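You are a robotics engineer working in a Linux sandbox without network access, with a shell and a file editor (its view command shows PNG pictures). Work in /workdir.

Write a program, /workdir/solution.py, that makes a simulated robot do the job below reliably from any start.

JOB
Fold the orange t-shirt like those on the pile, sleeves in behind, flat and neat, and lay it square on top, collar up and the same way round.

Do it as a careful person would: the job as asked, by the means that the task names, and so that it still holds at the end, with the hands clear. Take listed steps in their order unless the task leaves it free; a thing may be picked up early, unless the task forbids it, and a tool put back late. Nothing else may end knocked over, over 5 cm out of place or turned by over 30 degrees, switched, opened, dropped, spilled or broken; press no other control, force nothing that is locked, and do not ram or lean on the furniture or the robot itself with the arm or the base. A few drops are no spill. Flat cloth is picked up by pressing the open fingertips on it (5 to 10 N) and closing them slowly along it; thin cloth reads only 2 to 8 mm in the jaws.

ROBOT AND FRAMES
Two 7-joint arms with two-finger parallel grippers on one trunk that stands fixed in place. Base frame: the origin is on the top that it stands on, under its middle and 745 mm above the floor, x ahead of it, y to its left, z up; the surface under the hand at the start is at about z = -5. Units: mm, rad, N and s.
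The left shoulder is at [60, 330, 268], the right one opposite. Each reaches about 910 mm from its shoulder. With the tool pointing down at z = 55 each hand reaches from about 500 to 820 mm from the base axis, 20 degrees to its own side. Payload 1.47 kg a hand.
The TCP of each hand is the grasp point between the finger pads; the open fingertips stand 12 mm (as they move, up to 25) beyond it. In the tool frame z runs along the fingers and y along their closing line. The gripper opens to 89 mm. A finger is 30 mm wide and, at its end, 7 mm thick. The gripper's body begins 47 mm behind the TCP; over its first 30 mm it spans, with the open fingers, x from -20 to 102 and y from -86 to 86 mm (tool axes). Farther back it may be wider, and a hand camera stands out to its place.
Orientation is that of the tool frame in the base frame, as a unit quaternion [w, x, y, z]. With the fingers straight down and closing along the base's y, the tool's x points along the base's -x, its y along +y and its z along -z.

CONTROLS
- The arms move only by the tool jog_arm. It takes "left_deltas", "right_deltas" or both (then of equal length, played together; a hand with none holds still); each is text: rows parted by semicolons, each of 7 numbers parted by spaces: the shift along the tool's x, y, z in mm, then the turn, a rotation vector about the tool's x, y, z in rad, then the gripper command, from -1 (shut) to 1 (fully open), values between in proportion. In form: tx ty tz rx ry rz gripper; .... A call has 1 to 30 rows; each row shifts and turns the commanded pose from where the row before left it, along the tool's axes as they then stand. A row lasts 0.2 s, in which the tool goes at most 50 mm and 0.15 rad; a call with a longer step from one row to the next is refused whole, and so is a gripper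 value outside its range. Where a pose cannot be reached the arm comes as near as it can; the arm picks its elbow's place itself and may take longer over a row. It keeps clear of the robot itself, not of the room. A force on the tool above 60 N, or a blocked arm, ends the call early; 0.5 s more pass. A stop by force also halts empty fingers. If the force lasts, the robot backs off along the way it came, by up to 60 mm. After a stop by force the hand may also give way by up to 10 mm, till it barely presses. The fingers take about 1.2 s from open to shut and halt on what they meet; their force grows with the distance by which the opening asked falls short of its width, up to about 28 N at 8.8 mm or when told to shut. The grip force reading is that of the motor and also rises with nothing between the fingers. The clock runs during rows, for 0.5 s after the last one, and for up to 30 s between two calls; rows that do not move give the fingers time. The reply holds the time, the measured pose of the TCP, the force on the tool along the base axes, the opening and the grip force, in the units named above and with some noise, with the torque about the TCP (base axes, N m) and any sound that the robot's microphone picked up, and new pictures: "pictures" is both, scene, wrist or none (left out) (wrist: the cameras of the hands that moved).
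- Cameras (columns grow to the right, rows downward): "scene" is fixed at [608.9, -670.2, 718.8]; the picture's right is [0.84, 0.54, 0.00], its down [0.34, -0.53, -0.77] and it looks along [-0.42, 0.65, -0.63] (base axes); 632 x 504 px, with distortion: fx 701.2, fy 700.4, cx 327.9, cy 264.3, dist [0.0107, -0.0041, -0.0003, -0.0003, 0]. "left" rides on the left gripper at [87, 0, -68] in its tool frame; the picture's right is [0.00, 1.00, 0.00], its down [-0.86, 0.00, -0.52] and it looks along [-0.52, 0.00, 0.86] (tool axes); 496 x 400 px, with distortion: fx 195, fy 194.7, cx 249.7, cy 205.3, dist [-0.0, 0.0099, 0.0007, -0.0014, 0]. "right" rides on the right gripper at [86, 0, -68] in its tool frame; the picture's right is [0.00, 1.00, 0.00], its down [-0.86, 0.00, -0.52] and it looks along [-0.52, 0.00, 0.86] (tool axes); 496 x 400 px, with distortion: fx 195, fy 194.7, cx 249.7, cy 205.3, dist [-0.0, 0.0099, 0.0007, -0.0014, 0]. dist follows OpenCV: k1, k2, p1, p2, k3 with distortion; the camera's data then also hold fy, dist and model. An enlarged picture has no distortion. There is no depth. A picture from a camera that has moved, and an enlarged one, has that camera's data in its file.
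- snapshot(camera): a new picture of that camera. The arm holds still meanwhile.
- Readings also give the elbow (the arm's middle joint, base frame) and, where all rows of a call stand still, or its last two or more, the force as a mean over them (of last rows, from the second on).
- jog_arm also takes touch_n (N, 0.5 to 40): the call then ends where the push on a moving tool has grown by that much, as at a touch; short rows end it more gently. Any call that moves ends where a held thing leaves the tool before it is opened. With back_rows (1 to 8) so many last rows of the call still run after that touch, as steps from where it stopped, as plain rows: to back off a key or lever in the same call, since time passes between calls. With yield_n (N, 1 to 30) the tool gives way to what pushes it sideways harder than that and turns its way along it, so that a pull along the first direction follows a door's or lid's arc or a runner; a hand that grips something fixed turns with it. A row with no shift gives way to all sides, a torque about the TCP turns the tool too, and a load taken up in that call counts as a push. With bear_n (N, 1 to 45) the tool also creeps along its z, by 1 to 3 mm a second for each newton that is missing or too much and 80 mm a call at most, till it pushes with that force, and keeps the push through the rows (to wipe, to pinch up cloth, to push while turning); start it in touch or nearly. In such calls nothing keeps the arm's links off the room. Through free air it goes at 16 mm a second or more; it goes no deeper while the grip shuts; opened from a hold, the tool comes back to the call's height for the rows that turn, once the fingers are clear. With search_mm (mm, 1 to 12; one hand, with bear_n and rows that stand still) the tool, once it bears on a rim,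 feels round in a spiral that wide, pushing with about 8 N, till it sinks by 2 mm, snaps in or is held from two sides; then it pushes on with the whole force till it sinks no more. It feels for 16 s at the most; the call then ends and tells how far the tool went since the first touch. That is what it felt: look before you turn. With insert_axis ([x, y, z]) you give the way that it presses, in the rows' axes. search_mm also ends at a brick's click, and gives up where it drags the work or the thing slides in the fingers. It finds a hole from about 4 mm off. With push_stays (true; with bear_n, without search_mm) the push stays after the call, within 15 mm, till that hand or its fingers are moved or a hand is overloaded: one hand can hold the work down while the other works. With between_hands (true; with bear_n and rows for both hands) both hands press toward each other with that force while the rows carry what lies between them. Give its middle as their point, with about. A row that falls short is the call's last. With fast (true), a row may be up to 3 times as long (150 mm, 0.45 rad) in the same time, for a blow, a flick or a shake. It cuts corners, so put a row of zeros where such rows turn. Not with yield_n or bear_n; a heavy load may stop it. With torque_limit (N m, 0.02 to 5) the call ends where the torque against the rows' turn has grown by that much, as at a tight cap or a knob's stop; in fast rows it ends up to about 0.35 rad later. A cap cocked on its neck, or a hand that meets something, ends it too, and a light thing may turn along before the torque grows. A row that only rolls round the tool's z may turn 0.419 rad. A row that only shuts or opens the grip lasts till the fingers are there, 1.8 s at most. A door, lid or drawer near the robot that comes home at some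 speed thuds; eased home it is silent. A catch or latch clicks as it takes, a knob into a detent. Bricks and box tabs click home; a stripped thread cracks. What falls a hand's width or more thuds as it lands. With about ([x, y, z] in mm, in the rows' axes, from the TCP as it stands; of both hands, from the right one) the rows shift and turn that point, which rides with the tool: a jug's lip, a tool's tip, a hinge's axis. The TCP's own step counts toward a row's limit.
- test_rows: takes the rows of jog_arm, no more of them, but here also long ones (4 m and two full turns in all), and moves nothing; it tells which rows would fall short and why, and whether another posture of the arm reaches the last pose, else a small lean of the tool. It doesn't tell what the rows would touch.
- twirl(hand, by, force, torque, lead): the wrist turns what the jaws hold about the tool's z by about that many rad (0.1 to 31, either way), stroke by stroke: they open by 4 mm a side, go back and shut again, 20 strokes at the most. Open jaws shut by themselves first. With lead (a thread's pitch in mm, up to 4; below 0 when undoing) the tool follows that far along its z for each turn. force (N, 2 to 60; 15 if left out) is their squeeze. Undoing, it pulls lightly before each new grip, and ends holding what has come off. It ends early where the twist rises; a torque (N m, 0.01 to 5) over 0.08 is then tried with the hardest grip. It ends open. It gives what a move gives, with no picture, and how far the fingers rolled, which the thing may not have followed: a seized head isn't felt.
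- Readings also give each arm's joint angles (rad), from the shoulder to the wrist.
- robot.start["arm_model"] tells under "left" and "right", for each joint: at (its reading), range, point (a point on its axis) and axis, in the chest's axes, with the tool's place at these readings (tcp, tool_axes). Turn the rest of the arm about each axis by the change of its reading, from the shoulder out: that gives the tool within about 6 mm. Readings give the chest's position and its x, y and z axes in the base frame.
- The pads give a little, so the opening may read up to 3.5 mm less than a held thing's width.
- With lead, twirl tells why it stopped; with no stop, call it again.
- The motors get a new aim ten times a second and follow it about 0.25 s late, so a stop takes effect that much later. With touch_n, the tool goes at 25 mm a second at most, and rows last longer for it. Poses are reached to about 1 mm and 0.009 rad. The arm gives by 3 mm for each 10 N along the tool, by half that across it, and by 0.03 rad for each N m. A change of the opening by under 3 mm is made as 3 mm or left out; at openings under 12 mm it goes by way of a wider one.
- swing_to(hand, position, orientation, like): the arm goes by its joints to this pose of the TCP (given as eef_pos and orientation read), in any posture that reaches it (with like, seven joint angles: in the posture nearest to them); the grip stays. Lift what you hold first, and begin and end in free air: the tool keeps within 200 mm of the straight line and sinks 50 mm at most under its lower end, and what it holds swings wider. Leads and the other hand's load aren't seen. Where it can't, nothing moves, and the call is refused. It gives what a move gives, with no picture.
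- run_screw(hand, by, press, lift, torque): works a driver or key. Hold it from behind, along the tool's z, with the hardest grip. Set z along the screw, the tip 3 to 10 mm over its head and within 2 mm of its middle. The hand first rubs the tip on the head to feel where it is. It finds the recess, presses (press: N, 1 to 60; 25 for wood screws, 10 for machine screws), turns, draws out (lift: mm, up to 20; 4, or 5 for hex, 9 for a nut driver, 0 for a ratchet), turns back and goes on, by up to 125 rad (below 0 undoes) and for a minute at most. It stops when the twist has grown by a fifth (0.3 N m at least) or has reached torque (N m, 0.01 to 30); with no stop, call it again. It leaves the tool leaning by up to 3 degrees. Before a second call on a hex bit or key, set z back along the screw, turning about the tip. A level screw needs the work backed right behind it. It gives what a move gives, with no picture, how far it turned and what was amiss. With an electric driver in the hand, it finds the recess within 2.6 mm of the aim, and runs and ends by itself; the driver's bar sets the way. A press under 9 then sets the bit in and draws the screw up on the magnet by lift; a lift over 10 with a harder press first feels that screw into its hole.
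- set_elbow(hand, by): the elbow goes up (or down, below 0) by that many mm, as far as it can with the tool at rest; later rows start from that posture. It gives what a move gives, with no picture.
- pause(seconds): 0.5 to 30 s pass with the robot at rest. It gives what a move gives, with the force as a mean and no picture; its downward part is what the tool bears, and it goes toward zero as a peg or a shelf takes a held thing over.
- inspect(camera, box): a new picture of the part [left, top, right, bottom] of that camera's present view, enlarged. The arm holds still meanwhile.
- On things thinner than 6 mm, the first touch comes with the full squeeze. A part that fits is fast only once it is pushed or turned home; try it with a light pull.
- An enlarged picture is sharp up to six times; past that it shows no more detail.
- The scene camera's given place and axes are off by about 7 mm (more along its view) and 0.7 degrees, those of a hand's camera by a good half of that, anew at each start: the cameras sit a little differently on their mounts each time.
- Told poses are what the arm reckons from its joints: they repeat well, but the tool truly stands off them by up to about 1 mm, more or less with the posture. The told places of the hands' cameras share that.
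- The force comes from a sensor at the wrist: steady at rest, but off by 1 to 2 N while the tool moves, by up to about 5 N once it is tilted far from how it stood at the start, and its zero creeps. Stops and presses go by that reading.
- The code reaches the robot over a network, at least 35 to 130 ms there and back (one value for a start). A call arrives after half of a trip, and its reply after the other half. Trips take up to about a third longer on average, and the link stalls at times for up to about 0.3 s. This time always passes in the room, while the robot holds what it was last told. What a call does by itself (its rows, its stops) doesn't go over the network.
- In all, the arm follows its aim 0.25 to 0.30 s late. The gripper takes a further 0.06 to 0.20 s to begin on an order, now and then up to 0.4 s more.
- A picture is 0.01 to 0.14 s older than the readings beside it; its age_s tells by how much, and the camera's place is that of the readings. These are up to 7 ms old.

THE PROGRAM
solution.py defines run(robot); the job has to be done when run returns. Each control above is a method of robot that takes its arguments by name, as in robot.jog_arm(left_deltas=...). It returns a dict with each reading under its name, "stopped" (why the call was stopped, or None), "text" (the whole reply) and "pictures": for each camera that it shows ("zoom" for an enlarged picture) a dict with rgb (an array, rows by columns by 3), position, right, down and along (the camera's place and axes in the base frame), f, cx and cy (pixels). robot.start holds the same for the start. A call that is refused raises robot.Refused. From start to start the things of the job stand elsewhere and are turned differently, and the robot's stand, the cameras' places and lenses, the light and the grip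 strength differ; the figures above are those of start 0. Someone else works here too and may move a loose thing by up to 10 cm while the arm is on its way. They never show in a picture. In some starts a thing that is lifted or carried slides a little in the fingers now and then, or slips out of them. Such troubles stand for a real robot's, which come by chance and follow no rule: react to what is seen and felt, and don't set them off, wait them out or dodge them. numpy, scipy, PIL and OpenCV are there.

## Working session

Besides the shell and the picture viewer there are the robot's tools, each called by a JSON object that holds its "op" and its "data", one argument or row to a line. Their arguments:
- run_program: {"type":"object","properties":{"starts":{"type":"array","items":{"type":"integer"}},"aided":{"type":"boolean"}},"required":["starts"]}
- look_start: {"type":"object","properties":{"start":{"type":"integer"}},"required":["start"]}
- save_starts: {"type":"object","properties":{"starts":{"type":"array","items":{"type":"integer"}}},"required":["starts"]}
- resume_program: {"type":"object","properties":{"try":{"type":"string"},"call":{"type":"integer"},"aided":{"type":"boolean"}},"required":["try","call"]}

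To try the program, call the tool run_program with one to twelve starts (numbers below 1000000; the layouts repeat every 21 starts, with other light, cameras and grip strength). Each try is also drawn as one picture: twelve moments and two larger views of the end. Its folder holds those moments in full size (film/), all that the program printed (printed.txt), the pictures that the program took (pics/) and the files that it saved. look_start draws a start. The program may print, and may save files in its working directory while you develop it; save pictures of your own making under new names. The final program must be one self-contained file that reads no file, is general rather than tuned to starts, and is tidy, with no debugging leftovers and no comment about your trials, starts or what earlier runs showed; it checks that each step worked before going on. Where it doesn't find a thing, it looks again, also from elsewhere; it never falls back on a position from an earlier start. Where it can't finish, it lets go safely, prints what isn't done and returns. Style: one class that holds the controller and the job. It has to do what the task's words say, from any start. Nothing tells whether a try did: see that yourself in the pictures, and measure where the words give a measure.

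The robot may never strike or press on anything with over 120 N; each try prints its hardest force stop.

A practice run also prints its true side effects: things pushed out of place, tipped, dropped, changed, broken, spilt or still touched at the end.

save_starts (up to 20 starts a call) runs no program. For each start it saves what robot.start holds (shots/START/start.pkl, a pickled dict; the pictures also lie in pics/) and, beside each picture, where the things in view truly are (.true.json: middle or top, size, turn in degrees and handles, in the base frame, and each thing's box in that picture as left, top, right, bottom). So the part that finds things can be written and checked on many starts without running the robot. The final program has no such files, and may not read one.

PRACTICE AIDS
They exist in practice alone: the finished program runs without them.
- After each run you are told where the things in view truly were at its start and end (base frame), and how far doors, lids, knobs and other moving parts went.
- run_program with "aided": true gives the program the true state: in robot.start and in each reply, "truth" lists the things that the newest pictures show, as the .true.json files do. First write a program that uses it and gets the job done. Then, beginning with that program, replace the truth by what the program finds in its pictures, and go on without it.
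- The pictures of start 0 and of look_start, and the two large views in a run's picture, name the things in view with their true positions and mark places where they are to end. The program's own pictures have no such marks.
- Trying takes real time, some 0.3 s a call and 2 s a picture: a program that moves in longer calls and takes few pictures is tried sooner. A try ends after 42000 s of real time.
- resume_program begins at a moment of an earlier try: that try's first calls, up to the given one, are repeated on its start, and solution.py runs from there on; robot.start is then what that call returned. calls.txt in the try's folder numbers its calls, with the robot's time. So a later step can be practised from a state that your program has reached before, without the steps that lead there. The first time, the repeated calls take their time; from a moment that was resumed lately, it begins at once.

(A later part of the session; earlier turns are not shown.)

```bash
cd /workdir && cat src/c_arm.py
```

```text
class ShirtFolder:
    """The controller of both arms and the steps of the job. A step that fails raises RuntimeError."""

    def __init__(self, robot):
        self.robot = robot
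        self.reading = robot.start
        self.random = np.random.default_rng(0)
        models = [robot.start["arm_model"][name] for name in NAMES]
        self.model_angles = np.array([model["at"] for model in models])
        self.model_range = np.array([model["range"] for model in models])
        self.model_pivots = unit(np.array([model["axis"] for model in models]))
        self.model_tool = np.array([model["tool_axes"] for model in models]).swapaxes(1, 2)
        self.model_places = np.array([[*model["point"], model["tcp"]] for model in models], float)
        self.model_places += robot.start["chest position"]
        self.model_places[:, 7] += TIP * self.model_tool[..., 2]
        self.shoulder = self.model_places[:, 1]
        self.lens = [robot.start["pictures"][name] for name in NAMES]
        self.mount, self.white = np.zeros((2, 6)), np.zeros((2, 2))
        self.table_z, self.pile_height = -5.0, 40.0
        self.edges = self.walls = np.zeros((0, 3))
        self.pile = self.pile_half = self.pile_shape = None
        self.way_back = []
        self.shirt = self.frame = self.face_up = None
        self.under_way, self.jams = {}, []
        self.state = [self.read_state(hand) for hand in HANDS]

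    # ---------------------------------------------------------------- the arms' geometry, for arrays of hands too

    def azimuth(self, hand, place):
        return heading(place[..., :2] - self.shoulder[hand, :2])

    def tips(self, track):
        return track[..., :3] + self.table_z * UP

    def chain(self, hand, joints):
        """At some joint angles: the places of the joints and fingertips, the joints' axes and the tool's axes."""
        turns = rotations((joints - self.model_angles[hand])[..., None] * self.model_pivots[hand])
        for joint in range(1, 7):
            turns[..., joint, :, :] = turns[..., joint - 1, :, :] @ turns[..., joint, :, :]
        links = dot(turns, np.diff(self.model_places[hand], axis=-2)[..., None, :])
        places = self.shoulder[hand][..., None, :] + np.cumsum(np.insert(links, 0, 0, axis=-2), axis=-2)
        return places, dot(turns, self.model_pivots[hand][..., None, :]), turns[..., 6, :, :] @ self.model_tool[hand]

    def follow(self, hand, joints, tips, axes, free=np.ones((7, 1))):
        """The joint angles one step on toward a pose, by the least motion of the free joints, as the robot picks it."""
        places, pivots, tool = self.chain(hand, joints)
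        miss = np.concatenate([(tips - places[..., 7, :]) / 300, np.cross(tool, axes, axis=-2).sum(-1) / 2], -1)
        effects = np.concatenate([np.cross(pivots, places[..., 7:, :] - places[..., :7, :]) / 300, pivots], -1) * free
        damped = effects.swapaxes(-1, -2) @ effects + 1e-3 * np.eye(6)
        step = (effects @ np.linalg.solve(damped, miss[..., None]))[..., 0]
        return joints + step / np.maximum(norm(step) / 0.7, 1)[..., None]

    def posture(self, hand, waypoints):
        """The joint angles with which an arm takes up waypoints, its elbow up."""
        joints = np.zeros_like(waypoints[..., :7]) + (0, -0.2, 0, 1.9, 0, 1.3, 0)
        joints[..., 0] = -SIDES[hand] * self.azimuth(hand, waypoints) - waypoints[..., 7]
        joints[..., 2] = waypoints[..., 7]
        joints[..., 6] = SIDES[hand] * (waypoints[..., 3] - self.azimuth(hand, waypoints))
        axes = tool_axes(self.lean(hand, waypoints))
        for _ in range(6):
            joints = self.follow(hand, joints, self.tips(waypoints), axes, np.arange(7)[:, None] != 2)
        return joints

    def lean(self, hand, track):
        """The track with the tool leant toward or away from the shoulder as far as reaching it takes."""
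        track, out = track.copy(), toward(self.azimuth(hand, track))
        tips = self.tips(track) - self.shoulder[hand]
        for _ in range(7):
            angle, outward = norm(track[..., 4:6]), dot(track[..., 4:6], out)
            overhang = TOOL * np.sinc(angle / np.pi)[..., None] * track[..., 4:6]
            level = norm(tips[..., :2] - overhang) - WRIST * np.cos(outward)
            rise = tips[..., 2] + TOOL * np.cos(angle) - WRIST * np.sin(outward)
            nearest, farthest = (np.sqrt(np.maximum(span ** 2 - rise ** 2, 110 ** 2)) for span in (160, 628))
            track[..., 4:6] += np.clip((level - np.clip(level, nearest, farthest)) / TOOL, -0.2, 0.2)[..., None] * out
        return track

    def kept_clear(self, hand, track, slope=0.0):
        """The track, raised as far as the tool's lean beyond some slope lowers one of the fingers."""
        excess = np.maximum(np.abs(tool_axes(self.lean(hand, track))[:, 2, 1]) - slope, 0)
        return raised(track, (track[:, 2] + (track[:, 6] / 2 + 6) * excess)[:, None])

    def body(self, hand, joints, opening):
        """The centres of the balls around an arm, and the room that it has to fixed things."""
        places, pivots, tool = self.chain(hand, joints)
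        balls = HAND_BALLS[:, :3] + np.multiply.outer(opening, HAND_BALLS[:, 4:] * (0, 1, 0))
        joint, link, along, inward, _ = ARM_BALLS.T
        off = pivots[..., link, :] * along[:, None] + pivots[..., joint, :] * inward[:, None]
        off *= SIDES[hand][..., None, None]
        centres = np.concatenate([places[..., 7:, :] + balls @ tool.swapaxes(-1, -2), places[..., joint, :] - off], -2)
        own, other = self.shoulder[hand][..., None, :], self.shoulder[1 - hand][..., None, :]
        heights, order = centres[..., 2] - self.table_z + 12, np.arange(len(RADII))
        gaps = [np.where(order > 1, heights, np.inf),
                np.maximum(self.to_pile(centres[..., :2]), heights - self.pile_height) + 8,
                np.where(order < len(HAND_BALLS), to_rod(centres, own * (1 - UP), own) - 75, np.inf),
                np.where(order < len(HAND_BALLS) + 4, norm(centres - centres[..., -2:-1, :]) - 48, np.inf),
                *(to_rod(centres, *ends) - radius for *ends, radius in ((other * (1 - UP), other, 75), *TRUNK)),
                *(wall[2] - centres[..., :2] @ wall[:2] - 20 for wall in self.walls)]
        return centres, (np.min(gaps, 0) - RADII).min(-1)

    def sweep(self, hand, track):
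        """What body gives, for an arm that plays a track.

        Nearing a joint's limit, a lock or a posture in which the arm has jammed counts as a lack of room.
        """
        legs = np.abs(np.diff(track, axis=0))
        sizes = np.maximum(norm(legs[..., :3]) / 50, legs[..., 3] / 0.35)
        joints = [self.posture(hand, track[0])]
        track = self.lean(hand, subdivide(track, [int(size.max()) + 1 for size in sizes]))
        for tips, axes in zip(self.tips(track)[1:], tool_axes(track)[1:]):
            joints.append(self.follow(hand, joints[-1], tips, axes))
        joints = np.array(joints)
        centres, room = self.body(hand, joints, track[..., 6])
        to_limits = np.minimum(joints - self.model_range[hand, :, 0], self.model_range[hand, :, 1] - joints).min(-1)
        to_lock = np.hypot(np.sin(joints[..., 1]), np.maximum(np.cos(joints[..., 2]), 0))
        to_jams = [np.where(hand == jammed, 100 * norm((joints - at)[..., :6]) - 5, np.inf) for jammed, at in self.jams]
        return centres, np.min([room, 200 * to_limits - 16, 120 * to_lock - 50, 60 * joints[..., 5] + 10, *to_jams], 0)

    def rooms(self, hands, jobs, leeway):
        """For many jobs: the least room of each arm, between the arms, and around cloth that both hold.

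        Leaning for the sake of reach and working low at the table's edge count as a lack of room.
        """
        centres, rooms = self.sweep(hands, jobs)
        most_lean = np.where(np.minimum.accumulate(jobs[..., 6]) > 0, 0.17, 0.55) + 0.3 * np.minimum(leeway[..., 0], 1)
        to_reach = 35 - 35 * (norm(self.lean(hands, jobs) - jobs) / most_lean) ** 1.5
        rooms = np.concatenate([rooms, to_reach, self.on_table(jobs[..., :2]) + jobs[..., 2]]).min(0)
        if hands.shape[1] == 1:
            other = self.shoulder[1 - hands, None]
            return np.c_[rooms, (to_rod(centres, other, other + 550 * UP) - 72 - RADII).min((0, 3))]
        cloth = self.to_stands(np.linspace(jobs[..., 0, :2], jobs[..., 1, :2], 7)).min((0, 1)) + 25
        return np.c_[rooms, room_between(centres[:, :, 0], centres[:, :, 1]).min(0), cloth]

    def assign(self, jobs, leeway=1.0, twist=0.3):
        """Gives each of several like jobs to the hands that have the most room for it.

        Where room is short it tries other elbow postures and, within a leeway, turns and leans of the tools.
        Returns a plan for each job: its cost, its least room and each hand's track.
        """
        count, width, leeway = len(jobs), jobs[0].shape[1], np.reshape(leeway, (-1, 1, 1, 1))
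        choices = np.tile(mesh(*[HANDS] * (width + 1)).reshape(-1, width + 1), (count, 1))
        hands, family = (choices[:, :1] + np.arange(width)) % 2, np.arange(len(choices)).reshape(count, -1)
        plain = np.repeat(np.stack(jobs, 1), family.shape[1], 1)
        roll = plain[..., 3] - self.azimuth(hands, plain)
        middle = (roll.min(0) + roll.max(0)) / 2
        turn = np.pi * (np.floor(-middle / np.pi) + choices[:, 1:])
        plain[..., 3] += turn
        tracks, changes = plain.copy(), np.zeros((len(choices), width, 5))
        cost, room = np.full((2, len(choices)), np.inf)
        tried, trials = family.ravel(), changes.copy()
        for content in [2] * (4 + 8 // count) + [25] * (24 // count ** 2):
            varied = plain[:, tried]
            varied[..., 4:6] *= 1 - np.minimum(0.5 * leeway * np.abs(trials[..., 3:4]), 1)
            varied[..., 3:6] += leeway * trials[..., :3] * (twist, 0.12, 0.12)
            varied[..., 7] = 0.7 * trials[..., 4]
            rooms = self.rooms(hands[tried], varied, leeway)
            costs = cramp(rooms).sum(1) + (trials ** 2 @ (9, 6, 6, 8, 1.2) + 0.2 * np.abs(middle + turn)[tried]).sum(1)
            for trial, which in enumerate(tried):
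                if costs[trial] < cost[which]:
                    cost[which], room[which] = costs[trial], rooms[trial].min()
                    tracks[:, which], changes[which] = varied[:, trial], trials[trial]
            leaders = np.take_along_axis(family, np.argsort(cost[family])[:, :2], 1)
            tried = leaders[cost[leaders[:, 0]] > content].ravel()
            if not tried.size:
                break
            tried = np.repeat(tried, max(2, 40 // len(tried)))
            steps = self.random.normal(0, self.random.uniform(0.2, 1.2, (len(tried), 1, 1)), changes[tried].shape)
            steps *= self.random.random(steps.shape) < 0.35
            trials = np.clip(changes[tried] + steps, -1.8, 1.8)
        return [(cost[best], room[best], dict(zip(hands[best].tolist(), tracks[:, best].swapaxes(0, 1))))
                for best in leaders[:, 0]]

    def stops(self, hand, goal):
        """Waypoints for a hand's swings: where it stands, its goal, places over these, and places where it may wait."""
        state, roll = self.state[hand], np.clip(goal[3] - self.azimuth(hand, goal), -1.6, 1.6)
        eased = way(state, state[2], state[3], elbow=np.clip(state[7], -1, 1))
        spare = np.array([way(self.shoulder[hand, :2] + reach * toward(angle), 625 - 0.3 * reach, angle + roll)
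                          for reach, angles in ((215, np.linspace(-1.2, 1.6, 6)), (400, np.linspace(2, -1, 6)))
                          for angle in SIDES[hand] * angles])
        blocked = self.body(hand, self.posture(hand, spare), 0)[1] < 5
        return np.array([state, goal, raised(goal, 260), raised(eased, 200), raised(eased, 420),
                         *spare[np.argsort(blocked, kind="stable")[:9]]])

    # ---------------------------------------------------------------- moving

    def read(self, hand, name):
        return np.array(self.reading[f"{NAMES[hand]}_{name}"], float)

    def read_pose(self, hand):
        return self.read(hand, "eef_pos"), Rotation.from_quat(np.roll(self.read(hand, "orientation"), -1)).as_matrix()

    def read_state(self, hand):
        """The waypoint at which the hand stands, its yaw unwound as the last joint is."""
        position, axes = self.read_pose(hand)
        tilt = unit(axes[:2, 2]) * np.arccos(np.clip(-axes[2, 2], -1, 1))
        yaw = heading(Rotation.from_rotvec([-tilt[1], tilt[0], 0]).apply(axes[:, 0]))
        tip, opening, joints = position + TIP * axes[:, 2], self.read(hand, "opening"), self.read(hand, "joint angles")
        yaw = wrap(yaw, self.azimuth(hand, tip) + SIDES[hand] * joints[6])
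        return way(tip, tip[2] - self.table_z, yaw, tilt, opening if opening > 18 else 0, joints[2])

    def rows(self, tracks, step, turn):
        """Cuts tracks into rows of equal duration: the TCP's place, its axes and the opening at each."""
        parts = 10
        dense = {hand: self.lean(hand, subdivide(np.array([self.state[hand], *track]), parts))
                 for hand, track in tracks.items()}
        cost = 1e-6
        for path in dense.values():
            turns = Rotation.from_matrix(tool_axes(path))
            cost = np.maximum(cost, norm(np.diff(path[:, :3], axis=0)) / step)
            cost = np.maximum(cost, (turns[:-1].inv() * turns[1:]).magnitude() / turn)
        clock = np.r_[0, np.cumsum(cost)]
        legs = [np.linspace(a, b, int(np.ceil(b - a)) + 1)[1:] for a, b in zip(clock[::parts], clock[parts::parts])]
        rows = {}
        for hand, path in dense.items():
            path = np.stack([np.interp(np.concatenate(legs), clock, column) for column in path.T], -1)
            axes = tool_axes(path)
            openings = np.repeat([waypoint[6] for waypoint in tracks[hand]], [len(leg) for leg in legs])
            rows[hand] = list(zip(self.tips(path) - TIP * axes[:, :, 2], axes, openings))
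        return rows

    def deltas(self, hand, rows):
        """Rows as the text that jog_arm takes."""
        position, axes = self.read_pose(hand)
        lines = []
        for next_position, next_axes, opening in rows:
            values = [*(next_position - position) @ axes, *Rotation.from_matrix(axes.T @ next_axes).as_rotvec(),
                      min(opening / 44.5 - 1, 1)]
            lines.append(" ".join(f"{value:.4f}" for value in values))
            position, axes = next_position, next_axes
        return ";".join(lines)

    def command(self, control, **arguments):
        """Calls a control that moves the robot, and notes where the hands then stand. A missed pinch is no fault."""
        try:
            self.reading = control(**arguments)
        except self.robot.Refused as refusal:
            raise RuntimeError(str(refusal)) from refusal
        self.state = [self.read_state(hand) for hand in HANDS]
        stopped = self.reading["stopped"] or ""
        if "blocked" in stopped or "limit" in stopped:
            self.note_jam(hand for hand in HANDS if f"{NAMES[hand]} hand" in stopped)
        if stopped and not ("bear_n" in arguments and "left the tool" in stopped):
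            raise RuntimeError(stopped)

    def note_jam(self, hands):
        self.jams += [(hand, self.read(hand, "joint angles")) for hand in hands]

    def move(self, tracks, step=42.0, turn=0.125, **options):
        """Plays the hands' tracks together from where they stand."""
        rows = self.rows(tracks, step, turn)
        for first in range(0, len(next(iter(rows.values()))), 30):
            part = {hand: listed[first:first + 30] for hand, listed in rows.items()}
            self.command(self.robot.jog_arm, **options,
                         **{NAMES[hand] + "_deltas": self.deltas(hand, part[hand]) for hand in part})
            short = [hand for hand in part if norm(self.read_pose(hand)[0] - part[hand][-1][0]) > 15]
            if short and "bear_n" not in options:
                self.note_jam(short)
                raise RuntimeError("a move fell short")

    def swing(self, hand, waypoint):
        """Swings an empty hand to a waypoint. Tells whether the robot took the order."""
        axes = tool_axes(self.lean(hand, waypoint))
        position = self.tips(waypoint) - TIP * axes[:, 2]
        try:
            self.command(self.robot.swing_to, hand=NAMES[hand], position=position.tolist(),
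                         orientation=np.roll(Rotation.from_matrix(axes).as_quat(), 1).tolist(),
                         like=self.posture(hand, waypoint).tolist())
        except RuntimeError as trouble:
            if not isinstance(trouble.__cause__, self.robot.Refused):
                raise
            return False
        return True

    def swing_rooms(self, hand, postures):
        """The room along an arm's swing from each of its postures to each, with the other arm in each of its own."""
        swings = np.linspace(postures[hand][:, None], postures[hand][None], 14)
        centres, room = self.body(hand, swings, self.state[hand][6])
        waiting, _ = self.body(1 - hand, postures[1 - hand], self.state[1 - hand][6])
        tips = centres[..., :2, :].mean(-2)
        room = np.min([room, tips[..., 2] - self.table_z - 80, 200 - to_rod(tips, tips[0], tips[-1] + 1)], axis=0)
        return np.minimum(room[..., None], room_between(centres[..., None, :, :], waiting))

    def approach(self, tracks):
        """Brings the empty hands to the starts of their tracks; a hand without one gets out of the way."""
        goals = [tracks[hand][0] if hand in tracks else state for hand, state in enumerate(self.state)]
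        for height in (HOVER, 170, 260):
            self.settle([opened(raised(now, height), min(now[6], goal[6])) for now, goal in zip(self.state, goals)])
            if self.swing_in_turn(tracks, goals):
                self.settle([opened(now, goal[6]) for now, goal in zip(self.state, goals)])
                return
        raise RuntimeError("there is no free way for the arms")

    def swing_in_turn(self, tracks, goals):
        """Swings the hands to their goals by the stops and in the order that are best. Tells whether it found a way."""
        stops = [self.stops(hand, goals[hand]) for hand in HANDS]
        postures = [np.vstack([self.read(hand, "joint angles"), self.posture(hand, stops[hand][1:])]) for hand in HANDS]
        count = len(stops[0])
        start, end, other = np.indices((count,) * 3)
        costs, final, links = np.full((count ** 2 + 1,) * 2, np.inf), [], []
        for hand, (stride, other_stride) in enumerate(((count, 1), (1, count))):
            room, turn = self.swing_rooms(hand, postures), np.abs(postures[hand][:, None] - postures[hand]).max(-1)
            free = room.min(0) > min(room[0, 0, 0, 0] - 5, -10)
            links.append(np.array([start, end]) * stride + other * other_stride)
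            cost = 3 + turn[..., None] + cramp(room - 10).mean(0) + cramp(room).max(0)
            costs[tuple(links[hand])] = np.where(free, cost, np.inf)
            if hand in tracks:
                final.append(np.where(turn[1] < 0.03, 1, np.inf))
            else:
                waiting, _ = self.body(hand, postures[hand], self.state[hand][6])
                between = room_between(self.sweep(1 - hand, tracks[1 - hand])[0][:, None], waiting).min(0)
                final.append(np.where((stops[hand][:, 2] > 400) & (between > 0), 5 * cramp(between / 3), np.inf))
        costs[:-1, -1] = np.add.outer(*final).ravel()
        here = refusals = 0
        while (onward := dijkstra(costs.T, indices=count ** 2, return_predecessors=True)[1][here]) != count ** 2:
            if onward < 0 or refusals > 12:
                return False
            hand = int(onward // count == here // count)
            first, second = divmod(here, count)[hand], divmod(onward, count)[hand]
            if self.swing(hand, stops[hand][second]):
                here = onward
            else:
                costs[tuple(links[hand][:, first, second])] += 15
                costs[here, onward], refusals = np.inf, refusals + 1
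        return True

    def settle(self, waypoints):
        """Moves each hand to a waypoint close by, unless it is there."""
        tracks = {hand: [waypoints[hand]] for hand in HANDS if norm(waypoints[hand] - self.state[hand]) > 4}
        if tracks:
            self.move(tracks)

    def touch(self, place, start, end):
        """The height at which shut fingertips, going down between two heights, touch something."""
        heights = (start + 50, start, max(end, 0))
        jobs = [np.array([[way(place, height, yaw)] for height in heights]) for yaw in (0, QUARTER)]
        tracks = min(self.assign(jobs, 0), key=lambda plan: plan[0])[2]
        (hand, track), = tracks.items()
        self.approach(tracks)
        self.move({hand: track[1:2]})
        try:
            self.move({hand: [way(place, end, track[0, 3])]}, step=3, touch_n=3)
        except RuntimeError:
            height = self.state[hand][2]
            self.move({hand: track[:1]})
            return height
        raise RuntimeError("the fingers felt nothing where a surface should be")
```

```bash
cd /workdir && cat src/d_see.py
```

```text
    # ---------------------------------------------------------------- seeing

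    def tint(self, shots, places, height):
        """How much warmer and greener than the table the shots, as (hand, picture), show places on average."""
        points = at_height(places, self.table_z + height)
        seen = np.array([tints(picture, camera_of(picture, self.mount[hand]), points) - self.white[hand]
                         for hand, picture in shots])
        return np.nansum(seen, 0) / np.maximum(np.isfinite(seen).sum(0), 1)

    def warmth(self, shots, centre, half, height):
        """A map from above: its cells' places, and how warm in colour the things on the table are there."""
        places = centre + mesh(*[np.linspace(-half, half, 500)] * 2)
        return places, self.tint(shots, places, height)[..., 0] * (self.on_table(places) > 5)

    def on_table(self, places):
        return np.min(self.edges[:, 2] - places @ self.edges[:, :2].T, axis=-1, initial=1e3)

    def to_pile(self, places):
        if self.pile is None:
            return np.full(places.shape[:-1], np.inf)
        return outside_box(to_frame(self.pile, places), self.pile_half + 8)

    def to_stands(self, places):
        return np.min([norm(places) - 58, *(outside_box(places - at[:2], 45) - 20 for at in self.shoulder)], axis=0)

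    def to_things(self, places):
        return np.minimum(self.to_stands(places), self.to_pile(places))

    def survey(self):
        """Turns both hands high over the table to see all of it, and the walls. Returns the shots.

        It does so where the hands stood at first, and each later time from somewhere beside that.
        """
        def post(hand, roll):
            return way(places[hand], 450, self.azimuth(hand, places[hand]) + roll, opening=89)[None]

        places, shots = np.array([self.robot.start[f"{name}_eef_pos"][:2] for name in NAMES], float), []
        if self.reading is self.robot.start:
            shots += enumerate(self.lens)
        else:
            places += 70 * toward(self.random.uniform(-np.pi, np.pi))
            self.approach({hand: post(hand, -2.5 * SIDES[hand]) for hand in HANDS})
        senses = [np.copysign(1, state[3] - self.azimuth(hand, state)) for hand, state in enumerate(self.state)]
        for roll in np.linspace(2.5, -2.5, 5):
            self.move({hand: post(hand, roll * senses[hand])[[0, 0]] for hand in HANDS}, pictures="wrist")
            shots += [(hand, self.reading["pictures"][NAMES[hand]]) for hand in HANDS]
        return shots

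    def find_pile(self, shots):
        """Finds the pile's rough place. Returns its outline."""
        places, warmth = self.warmth(shots, np.array([200, 0]), 900, self.pile_height)
        outline = outline_of(places, warmth < -0.33)
        if outline is None:
            raise RuntimeError("no pile of folded shirts is in sight")
        self.pile, self.pile_half = fit_box(outline, 0)
        return outline

    def read_room(self, shots):
        """Finds the cameras' colour casts, the pile's rough place, the table's edges and the walls."""
        ahead = at_height(mesh(np.arange(150, 450, 10.0), np.arange(-300, 300, 10.0)), self.table_z)
        for hand in HANDS:
            seen = [tints(picture, camera_of(picture), ahead) for taker, picture in shots if taker == hand]
            self.white[hand] = np.nanmedian(seen, axis=(0, 1, 2))
        pile = self.find_pile(shots)
        self.find_table(shots, np.vstack([pile + 15 * unit(pile - self.pile[:2])]
                                         + [shoulder[:2] + box((30, 30)) for shoulder in self.shoulder]))
        walls = []
        for side, edge in enumerate(self.edges):
            span = np.linspace(-self.edges[side - 1, 2], self.edges[side - 3, 2], 40)
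            beyond = turned(mesh(edge[2] + np.arange(40, 140, 10), span), heading(edge))
            green = self.tint(shots, beyond, 0) @ (-0.5, 1)
            if np.count_nonzero(green > 0.07) > max(0.42 * np.count_nonzero(green), 0.1 * green.size):
                walls.append(edge + [0, 0, 15])
        self.walls = np.reshape(walls, (-1, 3))

    def find_table(self, shots, inner):
        """Fits the table's edges, and with them how each camera sits on its mount, to the edges in the shots."""
        edges = [edges_of(picture) for _, picture in shots]

        def landed(mounts, which=0):
            return np.vstack([land(camera_of(picture, mounts[hand]), rays[which], self.table_z)
                              for (hand, picture), rays in zip(shots, edges)])

        def misses(guess):
            points = landed(guess[5:].reshape(2, 6))
            return (dot(points, toward(guess[0] + sides * QUARTER)) - guess[1 + sides]) / far

        told = np.zeros((2, 6))
        normals = heading(landed(told, 1) - landed(told)) - QUARTER
        eyes = np.repeat([picture["position"] for _, picture in shots], [len(rays[0]) for rays in edges], axis=0)
        far = np.maximum(norm(at_height(landed(told), self.table_z) - eyes) / 500, 1) ** 1.5
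        guess = np.r_[rectangle_around(landed(told), normals, inner), told.ravel()]
        sides = np.round((normals - guess[0]) / QUARTER).astype(int) % 4
        kept = (np.abs(misses(guess)) < 18) & (np.abs(wrap(normals - guess[0], 0, QUARTER)) < 0.12)
        doubt = np.r_[0.1, [30] * 4, [3] * 12]
        fit = least_squares(lambda trial: np.r_[0.6 * np.arcsinh(misses(trial)[kept] / 2), (trial - guess) / doubt],
                            guess, max_nfev=12).x
        self.edges = np.c_[toward(fit[0] + QUARTER * np.arange(4)), fit[1:5]]
        self.mount = fit[5:].reshape(2, 6)

    def viewpoint(self, places):
        """The hand and the waypoint from which its camera sees some places best from above."""
        centre = (places.min(0) + places.max(0)) / 2
        shifts = np.arange(-240, 241, 60)
        grid = mesh(shifts, shifts, (330, 400, 470), np.arange(-4, 5) * np.pi / 6, (0, 0.15, 0.3)).reshape(-1, 5)
        ways = opened(np.c_[grid[:, :4], grid[:, 4:] * toward(grid[:, 3]), np.zeros((len(grid), 2))], 89)
        axes = tool_axes(ways)
        ways[:, :2] += centre - (axes @ CAMERA)[:, :2]
        rays = (at_height(places, 0.0) - (ways[:, :3] + axes @ CAMERA)[:, None]) @ axes @ CAMERA_AXES.T
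        sight = np.minimum(in_view(pixels_of(self.lens[0], rays)).min(1), 10) - 0.06 * norm(grid[:, :2])
        ways, sight = ways[np.argsort(-sight)[:900]], -np.sort(-sight)[:900]
        found = []
        for hand in HANDS:
            merit = (sight - cramp(self.sweep(hand, ways[None])[1][0] - 15) - 400 * norm(self.lean(hand, ways) - ways)
                     - 1.5 * np.abs(ways[:, 3] - self.state[hand][3]) + 0.01 * ways[:, 2]
                     - 0.01 * norm(ways[:, :2] - self.shoulder[hand, :2]))
            found.append((merit.max(), hand, ways[merit.argmax()]))
        return max(found)[1:]

    def look(self, places, height=4.0, margin=50.0):
        """Takes an enlarged picture of some places from above and returns it as a map of warmth."""
        centre = (places.min(0) + places.max(0)) / 2
        places = places[np.argmax(places @ toward(np.arange(16) * np.pi / 8).T, axis=0)]
        hand, waypoint = self.viewpoint(places)
        self.approach({hand: waypoint[None]})
        position, axes = self.read_pose(hand)
        around = at_height(places + margin * unit(places - centre), self.table_z)
        pixels = pixels_of(self.lens[hand], ((around - position) @ axes - CAMERA - TIP * UP) @ CAMERA_AXES.T)
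        part = np.clip([pixels.min(0), pixels.max(0)], 0, (495, 325)).astype(int).ravel().tolist()
        picture = self.robot.inspect(camera=NAMES[hand], box=part)["pictures"]["zoom"]
        return self.warmth([(hand, picture)], centre, np.abs(around[:, :2] - centre).max() + 30, height)
```

```bash
cd /workdir && sed -n 1,300p src/e_job.py
```

```text
    def see_shirt(self, places, height=4.0):
        """Looks where the shirt should be, and on until all of it shows. Returns the last map."""
        for _ in range(4):
            cells, warmth = self.look(places, height)
            outline = outline_of(cells, warmth > 0.45)
            if outline is None:
                outline = self.find_shirt(self.survey())
            elif depth_in(cv2.convexHull(places.astype(np.float32)), outline[::5]).min() > -35:
                break
            places = outline + 20 * unit(outline - centroid(outline))
        else:
            raise RuntimeError("the orange shirt does not come into full view")
        inside = depth_in(outline[::4], cells[::4, ::4].reshape(-1, 2)) > 6
        self.shirt = outline
        self.face_up = np.mean(warmth[::4, ::4].ravel()[inside] < 0.2) * area(outline) > 300
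        return cells, warmth

    def find_shirt(self, shots):
        places, warmth = self.warmth(shots, np.array([200, 0]), 900, 10)
        outline = outline_of(places, warmth > 0.4)
        if outline is None:
            raise RuntimeError("no orange shirt is in sight")
        return outline

    def see_pile(self):
        """Measures the pile's top shirt. Its frame heads toward the collar: the curved end, away from the emblem."""
        for _ in range(4):
            places, warmth = self.look(to_base(self.pile, box(self.pile_half + 25)), self.pile_height - 10)
            outline = outline_of(places, warmth < -0.3)
            if outline is None:
                self.find_pile(self.survey())
                continue
            pile, half = fit_box(outline, 0)
            shifted = norm(pile[:2] - self.pile[:2])
            pile, half = fit_box(outline, pile[2] + QUARTER * np.argmax(half))
            points, cells = to_frame(pile, outline), to_frame(pile, places)
            ends = points[np.abs(points[:, 1]) < 0.7 * half[1], 0]
            emblem = cells[(outside_box(cells, half) < -20) & (warmth > -0.15), 0]
            collar_ahead = np.ptp(ends[ends > 0]) - np.ptp(ends[ends < 0]) > np.mean([0, *emblem])
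            self.pile, self.pile_half = pile + (0, 0, 0 if collar_ahead else np.pi), half + 3
            self.pile_shape = to_frame(self.pile, outline)
            if shifted < 30:
                return
        raise RuntimeError("the pile does not come into full view")

    # ---------------------------------------------------------------- planning

    def site_costs(self, frames, footprint, pairs, wanted):
        """What frames cost by their heading, by how a footprint lies in them, and roughly by the hands' reach."""
        middle, frames = centroid(footprint), frames[:, None]
        cost = (5 * np.abs(wrap(frames[..., 2] - wanted)) + 0.02 * norm(to_base(frames, middle) - (380, 0)))[:, 0]
        for share, weight in ((1, 0.08), (0.8, 0.4), (0.5, 1.2)):
            ring = to_base(frames, along_outline(middle + share * (footprint - middle), 45))
            cost += (weight * cramp(self.on_table(ring) / 2 + 12) + 0.3 * cramp(self.to_things(ring))).sum(1)
        for pair in pairs:
            spots = to_base(frames, pair)
            reaches = norm(spots - self.shoulder[:, None, None, :2])
            left, right = cramp(np.minimum((reaches - 170) / 2, (820 - reaches) / 4))
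            to_walls = np.min(self.walls[:, 2] - spots @ self.walls[:, :2].T, axis=2, initial=1e3)
            cost += np.minimum(left + right[:, ::-1], right + left[:, ::-1])[:, 0] / 2
            cost += cramp(np.minimum(to_walls - 60, norm(spots) - 85)).sum(1) / 2
        return cost

    def site(self, footprint, pairs, tests, wanted, known=()):
        """The cost and the frame of the place where a footprint lies freely and the arms have room for their jobs.

        The footprint and the pairs of places that the hands must reach together are given in that frame, which
        should head as wanted. Each test tells what one of the jobs costs in each of several frames.
        """
        frames = mesh(np.arange(0, 700, 30.0), np.arange(-540, 541, 30.0), np.arange(32) * np.pi / 16).reshape(-1, 3)
        found = [(np.inf, None)]
        for count, spacing in ((30, 90), (90, 60), (40, 25), (40, 18), (30, 12), (30, 8), (30, 5)):
            if spacing < 50:
                leaders = np.repeat([frame for _, frame in found[:spacing // 3]], 30, axis=0)
                frames = leaders + self.random.normal(0, spacing, leaders.shape) * (1.3, 1.3, 0.006)
            rough, spots = self.site_costs(frames, footprint, pairs, wanted), to_base(frames[:, None], np.vstack(pairs))
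            batch, known, best = list(known), (), found[0][0]
            rough[rough > best - 5] = np.inf
            if spacing < 50:
                rough += self.random.uniform(0, 60, len(rough))
            while len(batch) < count and np.isfinite(rough).any():
                batch.append(frames[rough.argmin()])
                rough[norm(spots - spots[rough.argmin()]).max(1) < spacing] = np.inf
            frames, batch = frames[rough < 400], np.reshape(batch, (-1, 3))
            cost = self.site_costs(batch, footprint, pairs, wanted)
            for test in tests:
                if len(batch):
                    cost += test(batch)
                    cost, batch = cost[cost < best + 120], batch[cost < best + 120]
            found = sorted([*found, *zip(cost, batch)], key=lambda option: option[0])
        return found[0]

    def crease(self):
        """How far from the shirt's middle its sides are folded in; it spreads a little once it is doubled."""
        return self.pile_half[1] - 8

    def shape(self, folds):
        """The outline that the shirt should have after so many folds, in the frame of its hem."""
        if folds == 3:
            return along_outline(box((LENGTH / 4, self.pile_half[1])) + (LENGTH / 4 - 20, 0), 4)
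        outline = along_outline(SHIRT, 4)
        for side in SIDES[:folds]:
            outline = along_outline(outline[side * outline[:, 1] < self.crease() + 2], 4)
        return outline

    def next_fold(self, folds, outline, frame):
        """The job that makes the next fold in a shirt that has some outline in the frame of its hem."""
        if folds == 2:
            return placed(frame, fold_down(outline))
        places = to_base(frame, outline)
        places -= np.maximum(places @ self.edges[:, :2].T - self.edges[:, 2] + 14, 0) @ self.edges[:, :2]
        return placed(frame, fold_side(to_frame(frame, places), SIDES[folds] * self.crease()))

    def trial(self, job, leeway):
        """The test for a site that plans a job, which is given as a function of the frame."""
        return lambda frames: [plan[0] for plan in self.assign([self.footed(job(frame)) for frame in frames], leeway)]

    def folding_site(self, arrival, departure, known=()):
        """The cost and the frame of the best place to fold the shirt.

        Arrival gives the job that lays it in a frame, and departure is the test for what follows the folding.
        """
        def margins(frames):
            room = self.on_table(to_base(frames[:, None], SHIRT[[0, -1, 3, -4, 5, -6]]))
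            past_hem = self.to_things(to_base(frames[:, None], PAST_HEM))
            return 3 * cramp(room + (15, 15, 55, 55, 30, 30)).sum(1) + 2 * cramp(past_hem + 15).sum(1)

        folds = [self.trial(partial(self.next_fold, count, self.shape(count)), 0.8) for count in range(3)]
        pairs = [CORNERS, CORNERS + (LENGTH + 50, 0), np.array([HEM, SLEEVE]), np.array([HEM, SLEEVE]) * (1, -1)]
        tests = [margins, self.trial(arrival, 1.0), *folds, departure]
        return self.site(SHIRT * (1.05, 1), pairs, tests, self.pile[2] + np.pi, known)

    def staging_site(self, footprint, pair, arrival, onward, known=()):
        """The cost and the frame of the best place to lay the shirt face up, to be turned over onto the onward site."""
        tests = [arrival, self.trial(lambda frame: hang_by_hem(frame, to_base(frame, CORNERS), onward, True), 0.7)]
        return self.site(footprint, [CORNERS, pair], tests, onward[2] + np.pi, known)

    def floor(self, frame):
        """The height on which the folded shirt lies in a frame."""
        return (self.pile_height + 2) * self.on_pile(frame[:2])

    def with_pile(self, frame):
        """A copy of the controller, to plan as if the pile stood in some frame."""
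        planner = copy.copy(self)
        planner.pile = frame
        return planner

    def plan_push(self, start, goal):
        beyond = goal + np.r_[25 * unit(goal[:2] - start[:2]), 0]
        return self.with_pile(beyond).assign([push(self.pile_half, start, goal)], 1.0, 0.02)[0]

    def landing_cost(self, frame):
        job = placed(frame, set_down(sides_of(self.pile_shape), self.pile_height))
        return min(self.with_pile(frame).assign([job], leeway, 0.05)[0][0] + cost for leeway, cost in LEEWAYS)

    def berths(self):
        """The pile's frame and those to which it can be slid, and what it costs to lay the shirt on it in each."""
        frames, costs = [self.pile], [0]
        for side, skew, length in itertools.product(range(4), (0, -0.2, 0.2), range(50, 251, 50)):
            goal = np.r_[to_base(self.pile, length * toward(side * QUARTER + skew)), self.pile[2]]
            swept = to_base(np.linspace(self.pile, goal, 6)[1:, None], self.pile_shape[::10]).reshape(-1, 2)
            room = np.min([self.to_stands(swept), self.on_table(swept) + 10, -depth_in(self.shirt, swept) - 15])
            if room < 8:
                continue
            there, back = self.plan_push(self.pile, goal), self.plan_push(goal, self.pile)
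            if min(there[1], back[1]) > 3:
                frames.append(goal)
                costs.append(35 + 0.2 * length + 50 * abs(skew) + 1.5 * (there[0] + back[0]) + 2 * cramp(room))
        return np.array(frames), np.add(costs, [3 * self.landing_cost(frame) for frame in frames])

    def departure(self, frames):
        """What it costs to get the shirt onto the pile from each of some frames in which it is folded."""
        packets = np.c_[to_base(frames, centroid(self.shape(3))), frames[:, 2] + np.pi]
        return np.minimum([plan[0] for plan in self.carries(packets, along_outline(box(self.pile_half), 10))], 120)

    def carries(self, packets, outline, bias=0.0, leeway=2):
        """For each of some frames, the plan to carry a folded shirt of some outline from there onto the pile.

        The shirt goes round the arms' stands, and turns by the angle that is nearest to a bias.
        """
        edges, top, jobs = sides_of(outline), self.floor(self.pile), []
        for packet in packets:
            goal = np.r_[self.pile[:2], wrap(self.pile[2], packet[2] + bias)]
            jobs.append(carry(placed(packet, pick_up(edges, self.floor(packet), top + 96)),
                              placed(goal, set_down(edges, top))))
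            aloft = jobs[-1][len(SCOOP) + 1:][:4]
            off = aloft[..., :2].mean(1, keepdims=True) - self.shoulder[:, :2]
            beyond = np.sqrt(np.maximum(330 ** 2 - off[..., 1] ** 2, 120 ** 2)) - off[..., 0]
            aloft[..., 0] += beyond.max(1, initial=0, keepdims=True)
        return self.assign(jobs, np.clip(np.arange(len(jobs[0])) * 0.6 - 2.4, 0.3, leeway), 0.05)

    def best_carry(self, packet, outline):
        """The best plan to carry the folded shirt onto the pile.

        A hand that dips the collar comes down steeper, so as not to crush it, and stops short, as its side slides on.
        """
        plans = [(cost + extra, room, tracks) for (leeway, extra), bias in itertools.product(LEEWAYS, (1, -1))
                 for cost, room, tracks in self.carries([packet], outline, bias, leeway)]
        plan, ahead = min(plans, key=lambda plan: plan[0]), toward(self.pile[2])
        for hand, track in plan[2].items():
            dip = min(self.lean(hand, track[-5])[4:6] @ ahead, 0)
            track[-8:, :2] += np.outer((-90, -90, 10, 60, 60, 60, 60, 60), dip * ahead)
        return plan

    def best_drag(self, packet, outline):
        """The best drag to where both hands get at the folded shirt: its cost with the carry's, its plan and goal."""
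        jobs, goals, costs = [], [], []
        for angle, length, turn in itertools.product((np.pi, QUARTER, -QUARTER), (60, 120, 180, 240), (0, -0.3, 0.3)):
            edge = edge_of(outline, angle)
            shift = length * toward(angle + turn / 2) + turned(edge[:2], turn) - edge[:2]
            goals.append(np.r_[to_base(packet, shift), packet[2] + turn])
            jobs.append(drag(edge, packet, goals[-1]))
            swept = to_base(np.linspace(packet, goals[-1], 4)[1:, None], outline[::10])
            room = min(self.to_things(swept).min() + 15, self.on_table(swept).min() + 25)
            costs.append(3 * cramp(room) + 0.05 * length + 25 * (angle != np.pi) + 6000 * abs(turn) / length)
        plans = self.assign(jobs, 0.3)
        costs = np.add(costs, [plan[0] for plan in plans])
        likely = np.argsort(costs + [plan[0] / 2 for plan in self.carries(goals, outline)])[:5]
        cost, best = min((costs[option] + self.best_carry(goals[option], outline)[0], option) for option in likely)
        return cost, plans[best], goals[best]

    # ---------------------------------------------------------------- handling cloth

    def on_pile(self, place):
        return self.to_pile(place) < -10

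    def footed(self, job):
        """A job that begins with a pinch, the pinch raised where the cloth lies on the pile."""
        job[:3, :, 2] += self.pile_height * self.on_pile(job[0, :, :2])
        return job

    def reach_for(self, plan):
        """Brings the hands over the places where a plan begins. Returns their tracks."""
        _, room, tracks = plan
        if room < -8:
            raise RuntimeError("the arms have no room for the next step")
        self.approach(tracks)
        self.under_way = tracks
        return tracks

    def take_hold(self, job, leeway):
        """Pinches the cloth where a job begins. Returns the rest of each hand's track."""
        tracks = self.reach_for(self.assign([self.footed(job)], leeway)[0])
        empty = list(tracks)
        for wider in (0, 12, 26):
            spots = {hand: tracks[hand][1] + way((0, 0), 0, 0, opening=wider) for hand in empty}
            self.move({hand: [raised(spot, spot[2] + 25), spot] for hand, spot in spots.items()}, step=30)
            self.move({hand: shutting(spot, tracks[hand][2, :2]) for hand, spot in spots.items()}, bear_n=7)
            empty = [hand for hand in tracks if not self.holds(hand)]
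            if not empty:
                return {hand: track[2:] for hand, track in tracks.items()}
            self.move({hand: [opened(self.state[hand], 26)] for hand in empty})
        raise RuntimeError("the fingers did not catch the cloth")

    def holds(self, hand):
        return 1.4 < self.read(hand, "opening") < 18

    def let_go(self):
        """Lays what the hands hold back by the way that they came, opens them and lifts them clear."""
        def try_move(tracks):
            try:
                self.move(tracks)
            except RuntimeError as trouble:
                print(f"While letting go: {trouble}.")

        if any(self.holds(hand) for hand in self.under_way):
            ways = {hand: subdivide(track[2:], 4) for hand, track in self.under_way.items()}
            nearest = np.argmin(sum(norm(ways[hand][:, :3] - self.state[hand][:3]) for hand in ways))
            try_move({hand: opened(ways[hand][max(nearest - 1, 0)::-1], self.state[hand][6]) for hand in ways})
        self.under_way = {}
        try_move({hand: [opened(state, max(state[6], 40))] for hand, state in enumerate(self.state)})
        try_move({hand: [raised(state, HOVER + self.pile_height)] for hand, state in enumerate(self.state)})
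        # An arm that can't rise straight is folded or stretched too far.
        for hand, outward in itertools.product(HANDS, (0, 60, -60)):
            if self.state[hand][2] < HOVER:
                aside = way(outward * toward(self.azimuth(hand, self.state[hand])), 0, 0)
                try_move({hand: [raised(self.state[hand] + aside, HOVER + self.pile_height)]})

    def attempt(self, step, *arguments):
        """Runs a step, and lets go safely if it fails. Tells whether it went through."""
        try:
            step(*arguments)
            return True
        except RuntimeError as trouble:
            print(f"Trouble in {step.__name__}: {trouble}.")
            self.let_go()
            return False

    # ---------------------------------------------------------------- the job

    def get_ready(self):
        """Finds the table, the pile and the shirt, and feels the heights of the first two."""
        shots = self.survey()
        self.read_room(shots)
        self.shirt = self.find_shirt(shots)
        places = mesh(np.arange(200, 600, 25.0), np.arange(-400, 401, 25.0)).reshape(-1, 2)
        free = np.min([self.on_table(places), self.to_things(places), -depth_in(self.shirt, places)], axis=0)
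        level = self.touch(places[np.argmax(np.minimum(free, 130) - 0.1 * norm(places - (400, 0)))], 60, -25)
        self.table_z += level
        self.state = [self.read_state(hand) for hand in HANDS]
```

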